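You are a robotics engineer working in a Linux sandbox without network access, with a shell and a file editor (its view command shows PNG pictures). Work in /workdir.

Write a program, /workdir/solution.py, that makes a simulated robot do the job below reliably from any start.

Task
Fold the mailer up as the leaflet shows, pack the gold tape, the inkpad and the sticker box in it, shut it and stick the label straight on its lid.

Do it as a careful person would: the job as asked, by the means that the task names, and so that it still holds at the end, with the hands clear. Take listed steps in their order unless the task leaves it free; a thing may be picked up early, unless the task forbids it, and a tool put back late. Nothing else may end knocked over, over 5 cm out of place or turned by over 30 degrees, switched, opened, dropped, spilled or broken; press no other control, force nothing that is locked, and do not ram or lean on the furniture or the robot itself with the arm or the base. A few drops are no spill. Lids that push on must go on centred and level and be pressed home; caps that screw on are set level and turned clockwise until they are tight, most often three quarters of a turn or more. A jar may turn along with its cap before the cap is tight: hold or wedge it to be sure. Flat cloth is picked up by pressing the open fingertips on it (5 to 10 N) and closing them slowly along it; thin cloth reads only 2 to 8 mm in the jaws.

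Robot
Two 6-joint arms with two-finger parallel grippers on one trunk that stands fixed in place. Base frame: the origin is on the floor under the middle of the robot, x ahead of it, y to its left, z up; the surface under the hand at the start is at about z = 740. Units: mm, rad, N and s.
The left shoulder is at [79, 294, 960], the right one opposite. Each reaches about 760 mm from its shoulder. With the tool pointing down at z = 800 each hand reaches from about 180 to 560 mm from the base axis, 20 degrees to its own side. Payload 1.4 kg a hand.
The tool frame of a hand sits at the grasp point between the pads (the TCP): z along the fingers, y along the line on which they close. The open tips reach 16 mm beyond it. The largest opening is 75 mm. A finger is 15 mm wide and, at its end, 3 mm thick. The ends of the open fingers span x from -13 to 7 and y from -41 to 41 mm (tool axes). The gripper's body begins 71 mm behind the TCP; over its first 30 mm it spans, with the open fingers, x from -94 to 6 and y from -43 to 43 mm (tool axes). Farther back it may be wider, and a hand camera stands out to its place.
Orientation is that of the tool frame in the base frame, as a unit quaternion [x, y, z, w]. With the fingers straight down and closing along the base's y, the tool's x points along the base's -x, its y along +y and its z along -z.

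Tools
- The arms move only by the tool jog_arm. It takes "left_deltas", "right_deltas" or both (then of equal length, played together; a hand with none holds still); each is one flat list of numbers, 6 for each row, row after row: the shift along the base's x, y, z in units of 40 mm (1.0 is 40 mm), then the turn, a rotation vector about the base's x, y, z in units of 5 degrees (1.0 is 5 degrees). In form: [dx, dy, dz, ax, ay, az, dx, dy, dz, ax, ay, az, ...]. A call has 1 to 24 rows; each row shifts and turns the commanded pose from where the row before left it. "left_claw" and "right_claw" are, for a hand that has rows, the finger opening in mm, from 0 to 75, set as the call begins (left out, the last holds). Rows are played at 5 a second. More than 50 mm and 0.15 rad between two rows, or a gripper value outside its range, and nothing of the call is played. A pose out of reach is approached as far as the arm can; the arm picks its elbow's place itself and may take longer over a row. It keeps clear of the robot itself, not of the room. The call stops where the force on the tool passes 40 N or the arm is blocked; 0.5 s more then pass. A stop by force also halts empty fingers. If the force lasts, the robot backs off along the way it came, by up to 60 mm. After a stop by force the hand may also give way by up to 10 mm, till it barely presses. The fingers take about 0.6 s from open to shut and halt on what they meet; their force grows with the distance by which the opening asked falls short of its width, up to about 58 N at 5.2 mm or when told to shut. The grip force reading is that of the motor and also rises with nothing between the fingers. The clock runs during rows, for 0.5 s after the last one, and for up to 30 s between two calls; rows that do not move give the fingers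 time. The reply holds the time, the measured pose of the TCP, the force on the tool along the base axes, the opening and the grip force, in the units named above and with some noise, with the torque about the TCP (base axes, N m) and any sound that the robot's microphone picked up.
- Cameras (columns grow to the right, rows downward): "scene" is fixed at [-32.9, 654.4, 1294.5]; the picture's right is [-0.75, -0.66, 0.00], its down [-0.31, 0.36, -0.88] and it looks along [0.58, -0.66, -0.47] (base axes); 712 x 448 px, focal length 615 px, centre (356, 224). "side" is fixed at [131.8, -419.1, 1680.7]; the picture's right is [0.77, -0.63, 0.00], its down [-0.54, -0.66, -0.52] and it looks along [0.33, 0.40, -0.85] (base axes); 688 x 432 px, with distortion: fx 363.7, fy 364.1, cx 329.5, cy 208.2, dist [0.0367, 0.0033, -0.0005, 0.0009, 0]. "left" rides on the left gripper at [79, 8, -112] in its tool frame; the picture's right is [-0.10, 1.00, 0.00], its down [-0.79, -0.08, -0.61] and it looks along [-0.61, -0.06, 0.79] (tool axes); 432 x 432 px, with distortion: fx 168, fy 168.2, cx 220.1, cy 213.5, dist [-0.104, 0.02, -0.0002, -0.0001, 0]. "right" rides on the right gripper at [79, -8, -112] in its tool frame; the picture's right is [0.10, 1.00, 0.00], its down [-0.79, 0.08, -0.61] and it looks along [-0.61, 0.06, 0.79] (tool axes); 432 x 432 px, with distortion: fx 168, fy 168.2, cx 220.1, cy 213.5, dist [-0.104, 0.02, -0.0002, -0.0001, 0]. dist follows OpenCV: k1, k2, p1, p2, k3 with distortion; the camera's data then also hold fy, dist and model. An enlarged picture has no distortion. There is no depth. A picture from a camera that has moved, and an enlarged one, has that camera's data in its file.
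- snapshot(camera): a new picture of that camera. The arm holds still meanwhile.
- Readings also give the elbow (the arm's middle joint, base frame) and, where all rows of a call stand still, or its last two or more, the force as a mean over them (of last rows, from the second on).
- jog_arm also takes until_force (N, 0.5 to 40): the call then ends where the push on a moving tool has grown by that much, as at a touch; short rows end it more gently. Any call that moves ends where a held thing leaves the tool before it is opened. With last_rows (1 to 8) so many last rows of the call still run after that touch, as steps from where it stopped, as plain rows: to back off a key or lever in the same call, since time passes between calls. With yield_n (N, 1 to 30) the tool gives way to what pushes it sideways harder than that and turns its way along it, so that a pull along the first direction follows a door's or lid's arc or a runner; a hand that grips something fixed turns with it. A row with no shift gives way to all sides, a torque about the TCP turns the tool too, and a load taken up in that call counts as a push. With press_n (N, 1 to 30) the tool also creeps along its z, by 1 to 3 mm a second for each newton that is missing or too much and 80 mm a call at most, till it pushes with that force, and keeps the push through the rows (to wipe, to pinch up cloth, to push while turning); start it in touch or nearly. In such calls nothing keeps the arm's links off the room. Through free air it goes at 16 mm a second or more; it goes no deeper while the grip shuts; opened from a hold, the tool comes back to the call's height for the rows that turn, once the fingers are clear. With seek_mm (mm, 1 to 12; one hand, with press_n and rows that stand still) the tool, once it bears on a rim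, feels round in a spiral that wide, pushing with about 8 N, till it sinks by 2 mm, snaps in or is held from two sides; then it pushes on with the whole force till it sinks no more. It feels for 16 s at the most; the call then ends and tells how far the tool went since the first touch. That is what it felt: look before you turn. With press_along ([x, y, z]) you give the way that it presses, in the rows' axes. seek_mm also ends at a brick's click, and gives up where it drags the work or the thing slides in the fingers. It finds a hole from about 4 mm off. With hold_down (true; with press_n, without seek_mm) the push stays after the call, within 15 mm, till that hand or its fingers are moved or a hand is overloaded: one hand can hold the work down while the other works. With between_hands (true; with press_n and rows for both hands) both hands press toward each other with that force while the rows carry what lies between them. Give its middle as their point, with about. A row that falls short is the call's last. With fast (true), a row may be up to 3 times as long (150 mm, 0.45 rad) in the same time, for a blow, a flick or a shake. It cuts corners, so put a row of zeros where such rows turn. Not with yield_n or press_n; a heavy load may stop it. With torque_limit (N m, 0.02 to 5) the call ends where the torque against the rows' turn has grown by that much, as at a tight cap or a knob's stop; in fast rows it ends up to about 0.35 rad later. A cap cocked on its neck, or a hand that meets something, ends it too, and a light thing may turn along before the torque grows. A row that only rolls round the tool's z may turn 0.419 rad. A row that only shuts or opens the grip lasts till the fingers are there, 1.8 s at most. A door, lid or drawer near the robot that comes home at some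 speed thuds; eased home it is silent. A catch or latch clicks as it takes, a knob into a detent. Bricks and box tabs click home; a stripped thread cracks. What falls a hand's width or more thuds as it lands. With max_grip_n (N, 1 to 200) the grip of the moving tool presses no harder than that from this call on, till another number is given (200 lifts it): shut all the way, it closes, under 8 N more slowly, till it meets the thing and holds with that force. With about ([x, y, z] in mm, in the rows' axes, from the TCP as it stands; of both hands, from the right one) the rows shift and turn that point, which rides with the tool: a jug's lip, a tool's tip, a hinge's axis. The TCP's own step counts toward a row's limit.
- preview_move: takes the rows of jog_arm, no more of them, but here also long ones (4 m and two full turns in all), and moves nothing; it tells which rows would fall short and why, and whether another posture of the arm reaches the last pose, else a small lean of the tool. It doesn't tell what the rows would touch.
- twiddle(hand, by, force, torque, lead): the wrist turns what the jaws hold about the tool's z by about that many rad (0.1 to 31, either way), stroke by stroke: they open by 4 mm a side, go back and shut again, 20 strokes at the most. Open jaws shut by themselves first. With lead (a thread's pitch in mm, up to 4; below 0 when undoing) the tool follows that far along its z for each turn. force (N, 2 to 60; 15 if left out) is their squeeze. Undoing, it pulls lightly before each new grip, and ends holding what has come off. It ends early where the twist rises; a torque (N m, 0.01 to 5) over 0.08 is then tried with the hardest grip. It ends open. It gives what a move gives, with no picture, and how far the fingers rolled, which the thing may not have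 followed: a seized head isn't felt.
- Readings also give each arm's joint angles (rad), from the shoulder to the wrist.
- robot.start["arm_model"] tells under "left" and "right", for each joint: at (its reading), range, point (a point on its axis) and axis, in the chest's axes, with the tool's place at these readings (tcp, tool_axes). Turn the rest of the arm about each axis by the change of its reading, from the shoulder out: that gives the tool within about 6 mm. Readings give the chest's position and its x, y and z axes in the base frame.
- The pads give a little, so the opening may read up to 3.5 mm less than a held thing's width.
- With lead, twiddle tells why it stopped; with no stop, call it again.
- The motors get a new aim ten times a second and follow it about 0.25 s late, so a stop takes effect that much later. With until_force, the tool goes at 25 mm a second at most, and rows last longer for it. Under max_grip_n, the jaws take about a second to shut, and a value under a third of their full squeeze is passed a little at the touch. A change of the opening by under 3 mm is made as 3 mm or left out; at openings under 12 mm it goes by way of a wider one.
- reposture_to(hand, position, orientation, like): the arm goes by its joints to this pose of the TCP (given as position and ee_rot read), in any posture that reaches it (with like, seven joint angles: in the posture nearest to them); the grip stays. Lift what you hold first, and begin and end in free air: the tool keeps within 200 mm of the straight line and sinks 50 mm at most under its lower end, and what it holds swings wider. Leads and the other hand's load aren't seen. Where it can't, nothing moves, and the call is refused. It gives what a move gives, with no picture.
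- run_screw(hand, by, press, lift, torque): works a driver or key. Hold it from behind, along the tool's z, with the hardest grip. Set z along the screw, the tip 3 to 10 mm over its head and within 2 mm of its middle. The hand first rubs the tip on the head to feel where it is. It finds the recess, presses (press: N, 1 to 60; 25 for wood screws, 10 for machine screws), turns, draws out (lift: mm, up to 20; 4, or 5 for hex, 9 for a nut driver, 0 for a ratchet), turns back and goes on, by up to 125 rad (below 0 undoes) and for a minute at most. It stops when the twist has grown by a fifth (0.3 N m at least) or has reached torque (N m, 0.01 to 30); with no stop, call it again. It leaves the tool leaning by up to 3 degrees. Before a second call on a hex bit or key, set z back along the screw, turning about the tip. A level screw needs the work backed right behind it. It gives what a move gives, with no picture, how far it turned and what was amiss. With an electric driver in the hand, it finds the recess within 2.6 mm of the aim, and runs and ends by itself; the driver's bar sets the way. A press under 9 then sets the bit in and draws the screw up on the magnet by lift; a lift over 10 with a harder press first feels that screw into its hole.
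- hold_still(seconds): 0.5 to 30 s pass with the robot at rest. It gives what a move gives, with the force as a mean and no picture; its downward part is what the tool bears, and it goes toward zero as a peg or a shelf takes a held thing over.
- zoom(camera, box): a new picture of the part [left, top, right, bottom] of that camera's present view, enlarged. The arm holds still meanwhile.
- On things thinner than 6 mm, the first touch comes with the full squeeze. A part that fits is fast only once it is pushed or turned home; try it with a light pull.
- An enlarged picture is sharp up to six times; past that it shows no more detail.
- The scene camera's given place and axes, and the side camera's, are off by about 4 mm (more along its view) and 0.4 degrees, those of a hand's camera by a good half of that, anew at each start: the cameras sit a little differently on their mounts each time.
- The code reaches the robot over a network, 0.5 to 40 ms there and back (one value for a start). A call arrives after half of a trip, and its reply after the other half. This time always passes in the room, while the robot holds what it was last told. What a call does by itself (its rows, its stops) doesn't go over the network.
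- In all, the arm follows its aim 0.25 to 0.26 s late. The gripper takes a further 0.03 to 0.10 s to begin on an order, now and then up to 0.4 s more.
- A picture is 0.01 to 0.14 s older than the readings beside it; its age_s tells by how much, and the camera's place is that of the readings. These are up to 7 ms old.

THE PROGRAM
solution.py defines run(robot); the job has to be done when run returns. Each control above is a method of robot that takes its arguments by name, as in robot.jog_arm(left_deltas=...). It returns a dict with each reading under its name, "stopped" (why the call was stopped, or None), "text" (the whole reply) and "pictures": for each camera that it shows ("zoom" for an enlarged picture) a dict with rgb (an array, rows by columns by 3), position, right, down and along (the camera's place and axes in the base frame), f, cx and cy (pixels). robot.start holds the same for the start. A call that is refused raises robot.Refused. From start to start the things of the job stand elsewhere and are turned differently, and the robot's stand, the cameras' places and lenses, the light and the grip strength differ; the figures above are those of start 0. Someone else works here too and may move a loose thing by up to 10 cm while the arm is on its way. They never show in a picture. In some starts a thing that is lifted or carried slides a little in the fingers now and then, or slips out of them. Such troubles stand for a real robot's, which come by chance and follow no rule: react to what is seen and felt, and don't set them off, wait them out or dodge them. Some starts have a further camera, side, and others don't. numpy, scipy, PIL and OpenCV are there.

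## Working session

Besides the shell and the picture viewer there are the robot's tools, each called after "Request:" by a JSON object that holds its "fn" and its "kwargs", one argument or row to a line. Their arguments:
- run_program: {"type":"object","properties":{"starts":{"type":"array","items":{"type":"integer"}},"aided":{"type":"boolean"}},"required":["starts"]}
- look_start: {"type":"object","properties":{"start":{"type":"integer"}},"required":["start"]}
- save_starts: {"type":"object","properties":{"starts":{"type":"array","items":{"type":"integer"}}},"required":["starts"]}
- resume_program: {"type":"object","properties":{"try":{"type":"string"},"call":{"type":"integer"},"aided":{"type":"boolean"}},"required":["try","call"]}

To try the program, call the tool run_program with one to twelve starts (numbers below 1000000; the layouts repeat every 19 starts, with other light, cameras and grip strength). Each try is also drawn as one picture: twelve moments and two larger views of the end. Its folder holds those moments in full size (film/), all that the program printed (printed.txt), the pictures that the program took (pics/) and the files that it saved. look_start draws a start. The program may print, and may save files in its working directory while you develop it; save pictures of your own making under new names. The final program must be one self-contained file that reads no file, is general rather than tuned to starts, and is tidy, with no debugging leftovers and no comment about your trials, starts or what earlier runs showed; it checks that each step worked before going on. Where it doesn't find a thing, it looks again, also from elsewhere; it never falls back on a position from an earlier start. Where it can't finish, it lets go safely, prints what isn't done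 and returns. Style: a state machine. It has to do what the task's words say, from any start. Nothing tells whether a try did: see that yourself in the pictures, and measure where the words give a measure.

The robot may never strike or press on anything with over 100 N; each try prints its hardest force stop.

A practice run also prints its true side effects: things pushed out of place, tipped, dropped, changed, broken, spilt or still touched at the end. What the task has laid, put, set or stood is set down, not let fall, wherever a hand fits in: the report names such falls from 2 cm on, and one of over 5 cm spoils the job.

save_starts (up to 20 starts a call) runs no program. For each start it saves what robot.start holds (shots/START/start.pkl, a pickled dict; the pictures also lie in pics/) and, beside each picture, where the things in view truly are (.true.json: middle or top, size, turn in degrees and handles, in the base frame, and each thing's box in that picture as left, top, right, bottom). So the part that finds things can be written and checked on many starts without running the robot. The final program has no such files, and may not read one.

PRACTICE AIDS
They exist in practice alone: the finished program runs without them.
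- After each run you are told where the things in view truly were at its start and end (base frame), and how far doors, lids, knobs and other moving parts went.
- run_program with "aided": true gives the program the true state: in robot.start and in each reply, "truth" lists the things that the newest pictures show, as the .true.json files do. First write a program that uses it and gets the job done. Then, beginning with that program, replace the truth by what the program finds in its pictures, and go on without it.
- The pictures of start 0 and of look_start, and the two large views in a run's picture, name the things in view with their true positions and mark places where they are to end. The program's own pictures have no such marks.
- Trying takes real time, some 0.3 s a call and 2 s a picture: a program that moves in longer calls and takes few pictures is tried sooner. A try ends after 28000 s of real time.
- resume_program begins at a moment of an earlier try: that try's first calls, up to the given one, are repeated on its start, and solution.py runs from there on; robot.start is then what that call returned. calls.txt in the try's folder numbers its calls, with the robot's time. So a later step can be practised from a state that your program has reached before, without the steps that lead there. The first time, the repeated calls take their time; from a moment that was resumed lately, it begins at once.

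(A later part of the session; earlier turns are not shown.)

View /tmp/m.png

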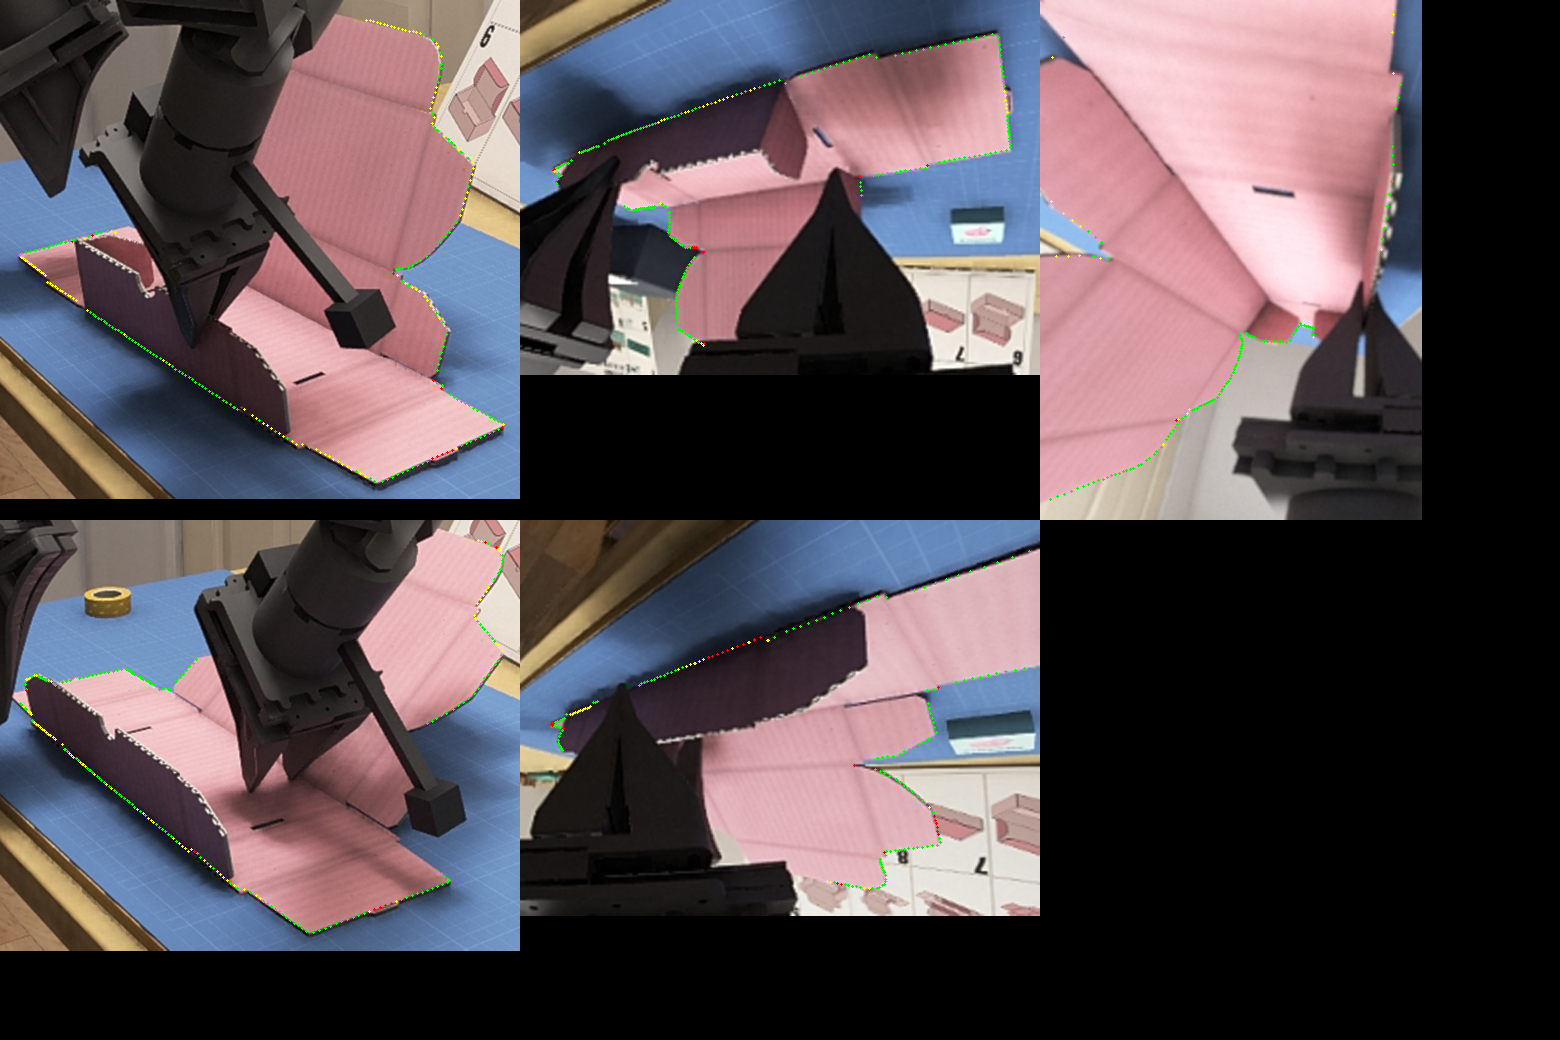

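```bash
cd /workdir && wc -l src/*.py exp/*.py && cat src/f_skill.py src/g_job.py
```

```text
   145 src/a_base.py
   318 src/b_arm.py
   106 src/c_card.py
   314 src/d_sight.py
    67 src/dev.py
   211 src/e_room.py
   193 src/f_skill.py
   264 src/g_job.py
    15 exp/an1.py
    13 exp/an10.py
    27 exp/an2.py
    27 exp/an3.py
    21 exp/an4.py
    49 exp/an5.py
     8 exp/an6.py
    26 exp/an7.py
    11 exp/an8.py
     9 exp/an9.py
    28 exp/cal.py
    74 exp/common.py
     5 exp/e1.py
     3 exp/e2.py
    18 exp/e3.py
    17 exp/fing.py
    29 exp/kin.py
     1 exp/prim.py
    26 exp/rect.py
    60 exp/vis0.py
  2085 total


# ---------------------------------------------------------------- handling the card

FLAT_ON_BOARD = ("board", "floor", "back", "lid", "left outer", "right outer")
LIMIT = 140                     # degrees to which a crease can be bent


def pointing(yaw=0, lean=(0, 0)):
    """Tool axes: straight down, turned by yaw, then leant so that the wrist goes toward x and y. In degrees."""
    return turn(vec(-lean[1], lean[0], 0) * DEG) @ turn(Z * yaw * DEG) @ DOWN


class Hands:
    """The ways in which the hands hold, lift and bend the card."""

    def __init__(self, robot):
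        self.robot, self.belief = robot, Belief()
        self.rig = Rig(robot, self.belief)
        self.left, self.right = self.rig.arms
        self.mailer = Mailer(self.belief, 752.0)
        self.room = Room(self.rig, self.mailer)
        self.fixed = {name: View(self.rig, name, picture) for name, picture in robot.start["pictures"].items()
                      if name in ("scene", "side")}

    def pose(self, arm, point, yaw=0, back=0, out=0, tip=(0, 0, 0), pitch=0):
        """The hand frame that puts a spot of the fingers at a point of the mailer's frame.

        All is given as for the left hand and mirrored for the right one."""
        flip = vec(1, arm.side, 1)
        axes = turn(pitch * DEG * Y) @ pointing(arm.side * yaw, (-back, arm.side * out))
        return self.mailer.frame @ frame(flip * point, axes) @ frame(-flip * tip)

    def spot(self, arm, name, angles, x, y, z=CARD / 2):
        """Where in the mailer's frame a spot of a panel is at some angles, as for the left hand."""
        flip = vec(1, arm.side, 1)
        return flip * carry(panel_frames(np.eye(4), {**self.mailer.angles(), **angles})[name], flip * [x, y, z])

    def toward(self, arm, way):
        return self.mailer.frame[:3, :3] @ (vec(1, arm.side, 1) * way)

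    def view(self, camera, box=None):
        reply = self.robot.snapshot(camera=camera) if box is None else self.robot.zoom(camera=camera, box=[float(b) for b in box])
        return View(self.rig, camera, next(iter(reply["pictures"].values())))

    def close_up(self, camera, point, radius):
        """An enlarged picture of a place, by a fixed camera."""
        whole = self.fixed[camera]
        half = whole.focal[0] * radius / np.linalg.norm(point - whole.eye) * whole.size / whole.size[0]
        middle = np.clip(whole.project(point), half, whole.size - half)
        return self.view(camera, np.r_[middle - half, middle + half])

    def look(self, *arms, slid=1.0, scene=True):
        """Updates the mailer, which may have slid so far, from the cameras of some hands and from the scene camera."""
        views = [self.close_up("scene", carry(self.mailer.frame, [30, 0, 60]), 290)] if scene else []
        views += [self.view(arm.name) for arm in arms]
        self.before(views)  #DEV
        share = self.mailer.track(views, slid)
        self.report(views, share)  #DEV
        return share

    def follow(self, plan, keys, speed=50, rest=0, **options):
        self.rig.glide(plan.arm, [(key.frame, key.push) for key in keys], speed, keys[0].width, rest, **options)
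        self.W(plan.arm, 1)  #DEV

    def reach(self, plan):
        self.room.travel(plan.arm, plan.keys[0].frame, plan.keys[0].width)

    def let_go(self, arm):
        if arm.push.any():
            self.rig.press(arm, np.zeros(3), rows=2)
            self.rig.move(arm, shifted(arm.goal() @ frame(-12 * Z), 8 * Z))

    def stand_by(self, arm):
        """Takes a hand aside, to where its camera sees the mailer."""
        def keys_for(x, y, z, yaw):
            return [Key(self.pose(arm, vec(x, y, z), yaw, 0, 5), arm.claw)]

        self.let_go(arm)
        options = around((-50, 40, 2, 2), (200, 30, 1, 2), (140, 30, 1, 1), (-25, 20, 2, 1))
        self.reach(self.room.choose(arm, keys_for, options, others=self.room.other(arm), enough=20))

    def hold(self, works, width, force, options):
        """Presses the card on the board with the hand that some pieces of work leave free."""
        arm = self.rig.other(works[0].arm)
        states = [key.angles for work in works for key in work.keys[::-2] if key.angles]

        def keys_for(x, y, yaw, tilt):
            t = self.pose(arm, vec(x, y, CARD + 6 * abs(np.sin(tilt * DEG))), yaw) @ frame(axes=turn(-tilt * DEG * Y))
            return [Key(shifted(t @ frame(-12 * Z), 14 * Z), width), Key(t, width, -force * Z)] + [
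                Key(t, width, angles=angles) for angles in states]

        self.let_go(arm)
        plan = self.room.choose(arm, keys_for, options, FLAT_ON_BOARD, sum((work.shapes for work in works), []))
        self.reach(plan)
        self.rig.move(arm, shifted(plan.keys[1].frame, 4 * Z), speed=80)
        self.rig.settle(arm, within=2.5, tries=2)
        self.rig.move(arm, shifted(plan.keys[1].frame, -1.5 * Z), speed=20)
        self.rig.press(arm, -force * Z)
        self.W(arm, 1)  #DEV

    def plan_flick(self, arm, hinge, edge, outward, upto, lift, lean=17, squeeze=5):
        """Raises a cut edge off the board with the pad of one finger, turning it round a crease."""
        outward, width = vec(*outward, 0), 30
        pivot = vec(*edge, 0) + outward * (outward @ (PANELS[hinge].pivot * [1, arm.side, 1] - vec(*edge, 0)))
        radius = np.linalg.norm(vec(*edge, 0) - pivot)

        def keys_for(lean, tilt):
            back, out = (lean * outward + tilt * cross(outward, Z))[:2] * [-1, 1]

            def key(beyond, height, angle=0, push=np.zeros(3)):
                spoke = outward * np.cos(angle * DEG) + Z * np.sin(angle * DEG)
                t = self.pose(arm, pivot + (radius + beyond) * spoke + height * Z, -90 * abs(outward[0]), back, out)
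                t = t @ frame(-np.sign(t[:3, 1] @ self.toward(arm, outward)) * width / 2 * Y)
                return Key(shifted(t, 6 * abs(t[2, 0]) * Z), width, self.toward(arm, push), {hinge: angle})

            keys = [key(4.5, 7), key(3.5, -1.5), key(-2, -1.5, 0, -2 * Z - 1.5 * outward),
                    key(-2, -1.5, 0, -4 * Z - squeeze * outward)]
            for a in np.r_[vec(3, 8, 13) / radius / DEG, np.linspace(20 / radius / DEG, upto, 4)]:
                spoke, tangent = (outward * np.cos(b * DEG) + Z * np.sin(b * DEG) for b in (a, a + 90))
                keys.append(key(-2, 0, a, min(0.06 * radius * a * DEG, lift) * tangent - squeeze * (1 - a / 170) * spoke))
            return keys + [key(12 + radius * (1 / np.cos(upto * DEG) - 1) / 2, 0, upto)._replace(angles=None)]

        touch = ("board", "front", arm.name + " inner")
        return self.room.choose(arm, keys_for, around((lean, 3, 1, 1), (0, 4, 1, 1)), touch)

    def flick(self, *what):
        """A first small lift leaves the edge a little off the board, so that the pad then gets a sure hold."""
        for attempt in range(5):
            plan = self.plan_flick(*what, lean=17 if attempt % 2 else 11)
            arm, keys = plan.arm, plan.keys
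            self.reach(plan)
            self.rig.settle(arm, within=1.2, tries=3)
            self.follow(plan, keys[1:2], 20)
            self.follow(plan, keys[2:4] + keys[3:4], 15)
            for key in keys[4:-1] if attempt else keys[4:6]:
                self.follow(plan, [key], 40 if attempt else 15, 1)
                if gap(arm.hand(), arm.goal())[0] > 9:
                    break
            else:
                if attempt:
                    self.S("flicked", arm)  #DEV
                    return self.follow(plan, keys[-1:], 100, 1)
            self.rig.move(arm, shifted(arm.goal(), 3 * Z - 2 * keys[3].push * [1, 1, 0]), push=np.zeros(3))
        raise Trouble("the card's edge slips off the finger")

    def against(self, t, width, name, angles):
        """Shifts a hand frame till its fingers just touch the outer face of a panel."""
        panel = panel_frames(self.mailer.frame, {**self.mailer.angles(), **angles})[name]
        normal, points, shifts = panel[:3, 2], self.room.card(angles)[name], []
        for k, (part, planes, corners) in enumerate(Arm.solids(t, width)):
            if k in FINGERTIPS and (width < 10 or part[:3, 1] @ normal < 0):
                planes = planes @ inverse(part)
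                rate = planes[:, :3] @ normal + 1e-9
                reach = (points @ planes[:, :3].T + planes[:, 3]) / rate
                leave = np.where(rate < 0, reach, np.inf).min(1)
                enter = np.where(rate > 0, reach, -np.inf).max(1)
                shifts += list(enter[enter < leave])
                shifts += list(-carry(inverse(panel) @ part, corners[corners[:, 2] == 0])[:, 2])
        return shifted(t, min(shifts) * normal)

    def plan_bend(self, arm, hinge, name, spot, moment, stances, width=0, start=None, touch=()):
        """A sweep of the fingers that bends a crease to its limit, pushing at a spot of a panel's outer face."""
        start = self.mailer.angle(hinge) if start is None else start
        spot = vec(spot[0], arm.side * spot[1], 0)
        lever = np.linalg.norm(cross(PANELS[hinge].axis, spot - PANELS[hinge].pivot))

        def keys_for(*option):
            keys = []
            for angle in np.linspace(start, LIMIT, int((LIMIT - start) / 18) + 2):
                panel = panel_frames(self.mailer.frame, {**self.mailer.angles(), hinge: angle})[name]
                stance = [np.interp(angle, np.linspace(0, LIMIT, len(row)), row) for row in zip(*stances)]
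                t = frame(carry(panel, spot), self.pose(arm, spot, *vec(*stance) + option)[:3, :3])
                inward = unit(cross(panel[:3, :3] @ PANELS[hinge].axis, panel[:3, 2]))
                push = (panel[:3, 2] + 0.25 * inward) * moment / lever * min(1, (angle - start) / (9 + 0.55 * start))
                keys.append(Key(self.against(t, width, name, {hinge: angle}), width, push, {hinge: angle}))
                if angle == start:
                    keys.insert(0, Key(shifted(keys[0].frame, -7 * panel[:3, 2]), width, angles={hinge: angle}))
            return keys

        return self.room.choose(arm, keys_for, around((0, 12, 2, 2), (0, 5, 2, 2), (0, 6, 2, 2)), (name, *touch), enough=4)

    def bend(self, plan, hinge, force, seconds=8):
        """Sweeps a panel over, holds it there for the crease to take a set, and eases it back."""
        arm, keys = plan.arm, plan.keys
        self.follow(plan, keys[1:], 70, 2)
        self.rig.press(arm, force * unit(keys[-1].push), rest=2)
        self.W(arm, 1); self.S("bent", arm)  #DEV
        self.robot.hold_still(seconds=seconds)
        back = [key._replace(push=key.push * np.clip((key.angles[hinge] - 85) / 60, 0, 1))
                for key in keys[::-1] if key.angles[hinge] > 52]
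        self.follow(plan, back, 90)
        self.mailer.expect(hinge, 82, 5)


# ---------------------------------------------------------------- the job

def strip_of(arm):
    return [arm.name + " " + part for part in ("outer", "top", "inner")]


def ears_of(arm):
    return [arm.name + " " + part for part in ("front ear", "back ear")]


class Job(Hands):
    """The steps of the job."""

    def front_key(self, arm, y, out, angle, tilt=0, push=(0, 0, 0), width=CARD):
        """The hand astride the front wall, with the wall and the floor at some angles."""
        angles = {"front": angle, "floor": tilt}
        t = self.pose(arm, self.spot(arm, "front", angles, -83, y), -90, 0, out, pitch=angle + tilt - 90)
        return Key(t, width, self.toward(arm, push), angles)

    def plan_hoist(self, arm, tilt):
        """Takes the front wall's raised edge and lifts the floor upright by it."""
        def keys_for(y, out, angle):
            aside = max(0, 51 * np.sin((angle - tilt) * DEG) - 31) * arm.side
            t = self.front_key(arm, y, out, angle - tilt, tilt).frame
            keys = [Key(t @ frame([0, -aside, 10 - back]), 75, angles={"floor": tilt}) for back in (40, 0)]
            for share in np.linspace(0, 1, 7):
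                up = 3 + share * 79
                push = 4 * (share > 0) * vec(np.sin(up * DEG), 0, np.cos(up * DEG))
                keys.append(self.front_key(arm, y, out, angle + share * (95 - angle) - up, up, push, 0))
            return keys

        return self.room.choose(arm, keys_for, around((45, 12, 1, 2), (25, 6, 2, 2), (62, 5, 1, 3)), ("front",))

    def raise_front(self, arm):
        flick = arm, "floor", (-102.3, 50), (-1, 0), 45, 1.6
        works = [self.plan_flick(*flick), self.plan_hoist(arm, 12)]
        self.hold(works, 70, 20, around((103, 4, 1, 2), (15, 15, 2, 3), (-90, 10, 2, 2), (31, 6, 2, 2)))
        self.reach(works[0])
        self.look(arm, scene=False)
        self.flick(*flick)
        self.mailer.expect("floor", 13, 6)
        self.look(arm, scene=False)

    def raise_front2(self, arm):
        plan = self.plan_hoist(arm, self.mailer.angle("floor"))
        self.reach(plan)
        self.follow(plan, plan.keys[1:2], 60)
        self.follow(plan, plan.keys[2:3], 15, 2)
        self.follow(plan, plan.keys[3:], 70, 1)
        self.robot.hold_still(seconds=5)
        self.follow(plan, [key._replace(push=0 * Z) for key in plan.keys[-2:4:-1]], 90)
        other = self.rig.other(arm)
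        self.stand_by(other)
        keys = [self.front_key(arm, 45, 25, a, t, (-1 * (t <= 0), 0, -3 * (t <= 0)), 0) for a, t in ((45, 34), (66, 14), (85, 0), (100, -1), (112, -1))]
        self.follow(plan, keys, 70, 1)
        self.mailer.expect("floor", 0, 1)
        self.mailer.expect("back", 48, 8)
        self.mailer.expect("front", 106, 4)
        self.belief.loosen("lid", 3)
        self.look(other, arm, slid=10)
        self.mark('gripped')  #DEV

    def release_front(self, arm, angle):
        """Eases the front wall back to where it rests and lets it go."""
        self.rig.move(arm, self.front_key(arm, 45, 25, angle).frame, speed=60, push=np.zeros(3))
        self.rig.grip(arm, 40)
        self.rig.move(arm, arm.goal() @ frame(-55 * Z))
        self.mailer.expect("front", angle - 5, 8)

    def plan_back(self, arm, cranks=4):
        """Sweeps the lid upright by its wing, grips that and cranks the back wall over."""
        start = self.mailer.angle("back")

        def keys_for(out, x, most):
            def key(angle, width, push=(0, 0, 0), away=0):
                cock = max(0, 92 - angle)
                point = self.spot(arm, "back", {"back": angle}, x, 100)
                t = self.pose(arm, point, -90, 0, out, pitch=90 - angle - cock)
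                aside = (196 - x) * np.sin(cock * DEG) - width / 2 + away if width else 0
                return Key(t @ frame(arm.side * aside * Y), width, self.toward(arm, push), {"back": min(angle, LIMIT)})

            keys = [key(start, 75, away=10)] + [key(a, 75) for a in np.linspace(start, 92, 4)] + [key(92, 0)]
            keys.insert(0, keys[0]._replace(frame=shifted(keys[0].frame, self.toward(arm, (0, 45, 15)))))
            return keys + [key(a, 0, (-1, 0, -4)) for a in np.linspace(105, most, cranks)]

        return self.room.choose(arm, keys_for, around((30, 5, 1, 4), (172, 10, 2, 0), (143, 7, 3, 0)), ("lid", "flap", arm.name + " wing"), enough=4)

    def set_front(self, arm):
        def plan_push():
            return self.plan_bend(arm, "front", "front", (-83, 30), 230, [(-45, 15, 33)])

        plan = plan_push()
        self.reach(plan)
        self.hold([plan], 26, 22, around((24, 4, 1, 1), (15, 12, 2, 3), (-90, 15, 1, 3), (37, 6, 2, 1)))
        self.look(arm, scene=False)
        plan = plan_push()
        self.reach(plan)
        self.bend(plan, "front", 12)
        self.rig.move(arm, arm.goal() @ frame(-40 * Z))
        self.look(arm, slid=3)
        self.mark('front')  #DEV

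    def set_back(self, arm):
        plan, other = self.plan_back(arm), self.rig.other(arm)
        self.reach(plan)
        self.hold([Plan(arm, plan.keys[:7], plan.shapes[:7], 0)], 30, 20,
                  around((-5, 5, 1, 1), (35, 12, 2, 3), (-90, 15, 1, 1), (31, 6, 2, 1)))
        self.follow(plan, plan.keys[1:6], 70, 1)
        self.follow(plan, plan.keys[6:7], 45, 2)
        self.let_go(other)
        self.mailer.expect("back", 92, 4)
        self.stand_by(other)
        self.follow(plan, plan.keys[7:], 70, 1)
        self.S('cranked')  #DEV
        self.robot.hold_still(seconds=8)
        self.follow(plan, [key._replace(push=0.5 * key.push) for key in plan.keys[-2:6:-1]], 50)
        self.rig.grip(arm, 75, 6)
        self.rig.move(arm, arm.goal() @ frame(-70 * Z))
        self.mailer.expect("back", 82, 8)
        self.belief.loosen("lid", 5)
        self.look(other, arm, slid=10)
        self.mark('back')  #DEV

    def grip_front(self, arm, works):
        """Holds the mailer by its front wall with the hand that some pieces of work leave free."""
        angle = self.mailer.angle("front")
        held = max(angle, 84)

        def keys_for(y, out):
            key = self.front_key(arm, y, out, angle, width=36)
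            return [key._replace(frame=key.frame @ frame(-45 * Z)), key, key._replace(width=0),
                    self.front_key(arm, y, out, held, 0, (0, 0, -5), 0), self.front_key(arm, y, out, held - 8, 11, (0, 0, 1), 0)]

        plan = self.room.choose(arm, keys_for, around((50, 8, 2, 2), (25, 5, 3, 2)), ("front",),
                                sum((work.shapes for work in works), []), enough=5)
        self.reach(plan)
        self.follow(plan, plan.keys[1:2], 60)
        self.follow(plan, plan.keys[2:3], 60, 3)
        if arm.width < 1:
            raise Trouble("the front wall is not in the jaws")
        self.follow(plan, plan.keys[3:4], 15, 1)
        self.mailer.expect("front", held, 2)
        return plan

    def ungrip(self, arm, width=36, away=55):
        if arm.push.any():
            self.rig.press(arm, np.zeros(3), rows=2)
        self.rig.grip(arm, width)
        self.rig.move(arm, arm.goal() @ frame(-away * Z))

    def plan_ear(self, arm, which):
        name = "%s %s ear" % (arm.name, which)
        if which == "front":
            return self.plan_bend(arm, name, name, (-76, 119), 55, [(-20, 22, 18)])
        return self.plan_bend(arm, name, name, (74, 122), 55, [(6, 13, 34), (-4, 37, 36), (-58, 43, 17)])

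    def fold_ear(self, arm, which):
        plan = self.plan_ear(arm, which)
        self.reach(plan)
        self.bend(plan, "%s %s ear" % (arm.name, which), 6.5 if which == "front" else 3.5)
        self.rig.move(arm, arm.goal() @ frame(-45 * Z))

    def side_key(self, arm, x, back, y, z, width, out=0, push=(0, 0, 0), angles=(90, 90, 90)):
        """The hand at a side wall, its jaws closing across that."""
        t = self.pose(arm, vec(x, y, z), 0, 0, out) @ frame(axes=turn(-back * DEG * Y))
        return Key(t, width, self.toward(arm, push), dict(zip(strip_of(arm), angles)))

    def plan_sweep(self, arm):
        """Gets under a side strip and sweeps it up and over the ears."""
        strip = strip_of(arm)

        def keys_for(x, back):
            keys = [self.side_key(arm, x, 5, y, z, 0, 44, angles=(a, 0, 0)) for y, z, a in ((214, 16, 0), (208, 4, 0), (186, 4, 6))]
            for share, a, b in ((0, 15, 0), (0.1, 30, 0), (0.3, 50, 0), (0.55, 70, 0), (0.8, 90, 0), (1, 91, 25)):
                angles = dict(zip(strip, (a, b, 0)))
                _, y, z = self.spot(arm, strip[2], angles, x, 176, 0)
                push = 1.3 * vec(0, -np.sin((a + b) * DEG), np.cos((a + b) * DEG))
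                step = self.side_key(arm, x, 5 + min(1, 1.3 * share) * (back - 5), y, z, 0, 44 - 34 * share, push, (a, b, 0))
                keys.append(step._replace(frame=self.against(step.frame, 0, strip[2], angles)))
            return keys + [self.side_key(arm, x, back, 86, 73, 36, 15, angles=(88, 45, 15)),
                           self.side_key(arm, x, back, 85, 55, 36, 20, angles=(88, 60, 20))]

        return self.room.choose(arm, keys_for, around((-14, 6, 2, 1), (24, 4, 2, 3)), ("board", *strip, *ears_of(arm)), enough=5)

    def plan_latch(self, arm):
        """Pushes the inner wall down with the open fingers, pinches it home and rocks its tab into the slot."""
        def keys_for(x, back):
            keys = [self.side_key(arm, x, back, *rest) for rest in (
                (83, 43, 22, 20, (0, 0, -4), (90, 88, 25)), (83, 30, 22, 5, (0, 0, -4), (90, 90, 55)),
                (80, 12, 30, 0, (0, 0, -1), (90, 90, 62)), (87.6, 13, 0))]
            corner = carry(self.mailer.frame, [0, arm.side * 90, 52])
            return keys + [keys[-1]._replace(frame=about(corner, self.toward(arm, X) * arm.side * rock * DEG) @ keys[-1].frame,
                                             push=-10 * Z) for rock in (0, 10, 21)]

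        return self.room.choose(arm, keys_for, around((-14, 6, 2, 1), (24, 4, 2, 3)),
                                ("board", "floor", *strip_of(arm), *ears_of(arm)), enough=3)

    def fold_ears(self, arm):
        other = self.rig.other(arm)
        works = [self.plan_ear(arm, "back"), self.plan_ear(arm, "front")]
        with self.mailer.supposing(dict.fromkeys(ears_of(arm), 88)):
            works.append(self.plan_sweep(arm))
        self.reach(works[0])
        self.holder = self.grip_front(other, works)
        self.look(arm, other, slid=4)
        self.fold_ear(arm, "back")
        self.fold_ear(arm, "front")
        self.belief.loosen("back", 8)
        self.look(arm, other, slid=5)
        self.mark(arm.name + '_ears')  #DEV

    def roll(self, arm):
        other, holder = self.rig.other(arm), self.holder
        plan = self.plan_sweep(arm)
        self.reach(plan)
        self.follow(holder, holder.keys[4:], 30, 1)
        self.follow(plan, plan.keys[1:3], 30)
        self.S('under', arm)  #DEV
        self.follow(holder, [holder.keys[3]._replace(push=0 * Z)], 30)
        self.rig.press(other, -5 * Z)
        self.mailer.expect(arm.name + " outer", 5, 3)
        self.look(other, slid=4)
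        plan = self.plan_sweep(arm)
        self.follow(plan, plan.keys[3:9], 60, 1)
        self.follow(plan, plan.keys[9:], 30, 1)
        for name, angle, spread in zip(strip_of(arm), (89, 52, 14), (3, 8, 4)):
            self.mailer.expect(name, angle, spread)
        for name in ears_of(arm):
            self.mailer.expect(name, 90, 0.5)
        self.ungrip(other)
        self.look(other, slid=6)
        upright = self.mailer.angle("back") > 86
        if upright:
            self.stand_by(other)
        else:
            prop = self.plan_back(other, 0)
            self.reach(prop)
            self.follow(prop, prop.keys[1:6], 70)
            self.follow(prop, prop.keys[6:7], 45, 2)
            self.mailer.expect("back", 90, 3)
            self.belief.loosen("lid", 2)
            self.look(arm, slid=4)
        plan, clicks = self.plan_latch(arm), self.rig.clicks
        self.follow(plan, plan.keys[:1], 25, 2)
        self.follow(plan, plan.keys[1:2], 25, 8)
        self.S('forked', arm)  #DEV
        self.follow(plan, plan.keys[2:3], 30)
        self.follow(plan, plan.keys[3:4], 20, 3)
        self.S('pinched', arm)  #DEV
        self.follow(plan, plan.keys[4:], 35, 2, max_grip_n=22)
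        self.S('rocked', arm)  #DEV
        self.rig.grip(arm, 50, max_grip_n=200)
        self.rig.move(arm, arm.goal() @ frame(-10 * Z), shifted(plan.keys[3].frame @ frame(-55 * Z), 10 * Z), push=np.zeros(3))
        if not upright:
            self.ungrip(other, 60, 60)
        for name, angle in zip((*strip_of(arm), "front", "back"), (89.5, 83, 96, 88, 88)):
            self.mailer.expect(name, angle, 1.5)
        self.stand_by(arm)
        self.look(arm, other, slid=10)
        if self.rig.clicks == clicks:
            raise Trouble("the tab has not clicked")
        self.mark(arm.name + '_rolled')  #DEV
```

```bash
cd /workdir && cat exp/common.py exp/e1.py exp/e2.py
```

```text
class Lab(Job if 'Job' in globals() else Hands):
    def truth(s):
        T, A = truth_of(s.robot.truth); m = T.get('mailer')
        return A, m and vec(*m['centre'], wrapped(m['yaw'] + 90, 360), m['tilt'])
    def S(s, tag, arm=None, sync=False, p=(0, 0, 40), rad=200):
        if arm and not isinstance(arm, str): s.view(arm.name)
        else:
            cam = arm or ('side' if 'side' in s.fixed else 'scene'); v = s.fixed[cam]; P = carry(s.mailer.frame, p); u = v.project(P); h = v.focal[0] * rad / np.linalg.norm(P - v.eye)
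            s.view(cam, np.r_[np.maximum(u - [h, h * .63], 0), np.minimum(u + [h, h * .63], v.size)])
        A, m = s.truth()
        log('#%d' % s.robot.n, tag, s.brief(A), m)
        if sync:
            for n, a in A.items(): s.mailer.expect(n, a, .5)
            if m is not None: s.belief.reset('place', m[[0, 1, 3]], .5)
        return A
    LOUD = 0
    def before(s, views):
        keep = [v.rgb for v in views]
        for v in views: v.rgb = v.rgb.astype('u1')
        dump((views, s.mailer, s.robot.truths[-len(views):]), f'v{s.robot.n}.pkl')
        for v, k in zip(views, keep): v.rgb = k
    def report(s, views, seen):
        s.robot.truth = sum(s.robot.truths[-len(views):], [])
        A, m = s.truth()
        log('#%d' % s.robot.n, 'saw', '%.2f' % seen, s.brief(A), ' '.join(f'{SHORT[n]}={a:.0f}({s.mailer.angle(n):.0f})' for n, a in A.items() if abs(s.mailer.angle(n) - a) > 3.5), *(['at', s.belief['place']] if m is None else ['at', m[[0, 1, 3]], 'err', s.belief['place'] - m[[0, 1, 3]]]))
    def brief(s, A):
        old = s.__dict__.setdefault('told', {}); new = {n: a for n, a in A.items() if abs(a - old.get(n, 0)) > 2}; old.update(new)
        return ' '.join(f'{SHORT[n]}={a:.0f}' for n, a in new.items())
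    def W(s, a, level=0):
        M = inverse(s.mailer.frame)
        if level <= s.LOUD: log('    ', a.name[0], (M @ a.hand())[:3, 3].round(), 'miss', (M[:3, :3] @ (a.hand()[:3, 3] - a.goal()[:3, 3])).round(), 'F', a.force.round(), 'w', a.width)
    def mark(s, name):
        dump((s, s.robot.n), f'ck_{name}.pkl'); print('CHECKPOINT', name, s.robot.n, 't', s.robot.t)
    def setup(s):
        rig = s.rig
        for v in s.fixed.values(): v.rgb = None
        T, _ = truth_of(s.robot.truth); _, m = s.truth()
        s.belief.reset('place', m[[0, 1, 3]], .3)
        fr = lambda t: frame(t['centre'], turn(Z * (t['yaw'] + 90) * DEG))
        b = fr(T['blue project board']) if 'blue project board' in T else s.mailer.frame @ frame([73, 0, -6])
        s.room.blocks.update(board=Block(b, (370, 800, 12), 3), table=Block(b @ frame([150, 0, -26]), (700, 1600, 40), 3), leaflet=Block(b @ frame([300, 0, 120]), (100, 800, 260), 5),
                             feeder=Block(fr(T['label']) @ frame([55, 0, -38]), (118, 120, 75), 6), label=Block(fr(T['label']), (56, 85, 2), 6))
        for k, (x, y, z, yaw, back, out) in enumerate([(-40, 120, 90, -25, 0, 0), (20, 110, 90, -60, 0, 20), (-60, 120, 70, 10, 15, 15)]):
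            rig.move_both({a: [s.pose(a, vec(x, y, z), yaw, back, out)] for a in rig.arms}, rest=3, speed=200)
            for a in rig.arms:
                rig.learn_drag(a)
                if k < 1: s.view(a.name, [95, 110, 345, 300]).find_fingers()
            s.look(*rig.arms, slid=0.01, scene=k == 2)
        s.mark('cal')


def run(robot):
    tap = Tap(robot)
    if RESUME:
        lab, tap.n = undump(zlib.decompress(base64.b64decode(RESUME)), tap)
        for o, d in ((lab.rig, dict(clicks=0)),):
            for k, v in d.items(): o.__dict__.setdefault(k, v)
        if 'floor' not in lab.belief.blocks: lab.mailer.expect('floor', 0, .05)
    else:
        lab = Lab(tap); lab.setup()
    try:
        experiment(lab, lab.rig, lab.left, lab.right)
    except Exception:
        print(traceback.format_exc().split("\n")[-2][:300], [(f.name, f.lineno) for f in traceback.extract_tb(__import__("sys").exc_info()[2])][1:])


def why(s, plan, touch=()):
    q = None
    for k in plan.keys:
        q = plan.arm.solve(k.frame, q); S = Shape(plan.arm, q, k.width)
        d = sorted((round(S.distance(p, [j for j in range(10) if j != i])), SHORT[n], i) for n, p in s.room.card(k.angles).items() for i in range(10) if not (n in touch and i in FINGERTIPS))
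        log(vec(*(k.angles or {}).values()).round(), carry(inverse(s.mailer.frame), k.frame[:3, 3]).round(), d[:3])
def experiment(s, rig, L, R):
    s.raise_front(L); s.raise_front2(L); s.robot.hold_still(seconds=4); s.release_front(L, 70); s.look(L, slid=3)
    s.set_front(L); s.set_back(L)
    for a in (L, R):
        s.fold_ears(a); s.roll(a)
def experiment(s, rig, L, R):
    for a in (L, R):
        s.fold_ears(a); s.roll(a)
```

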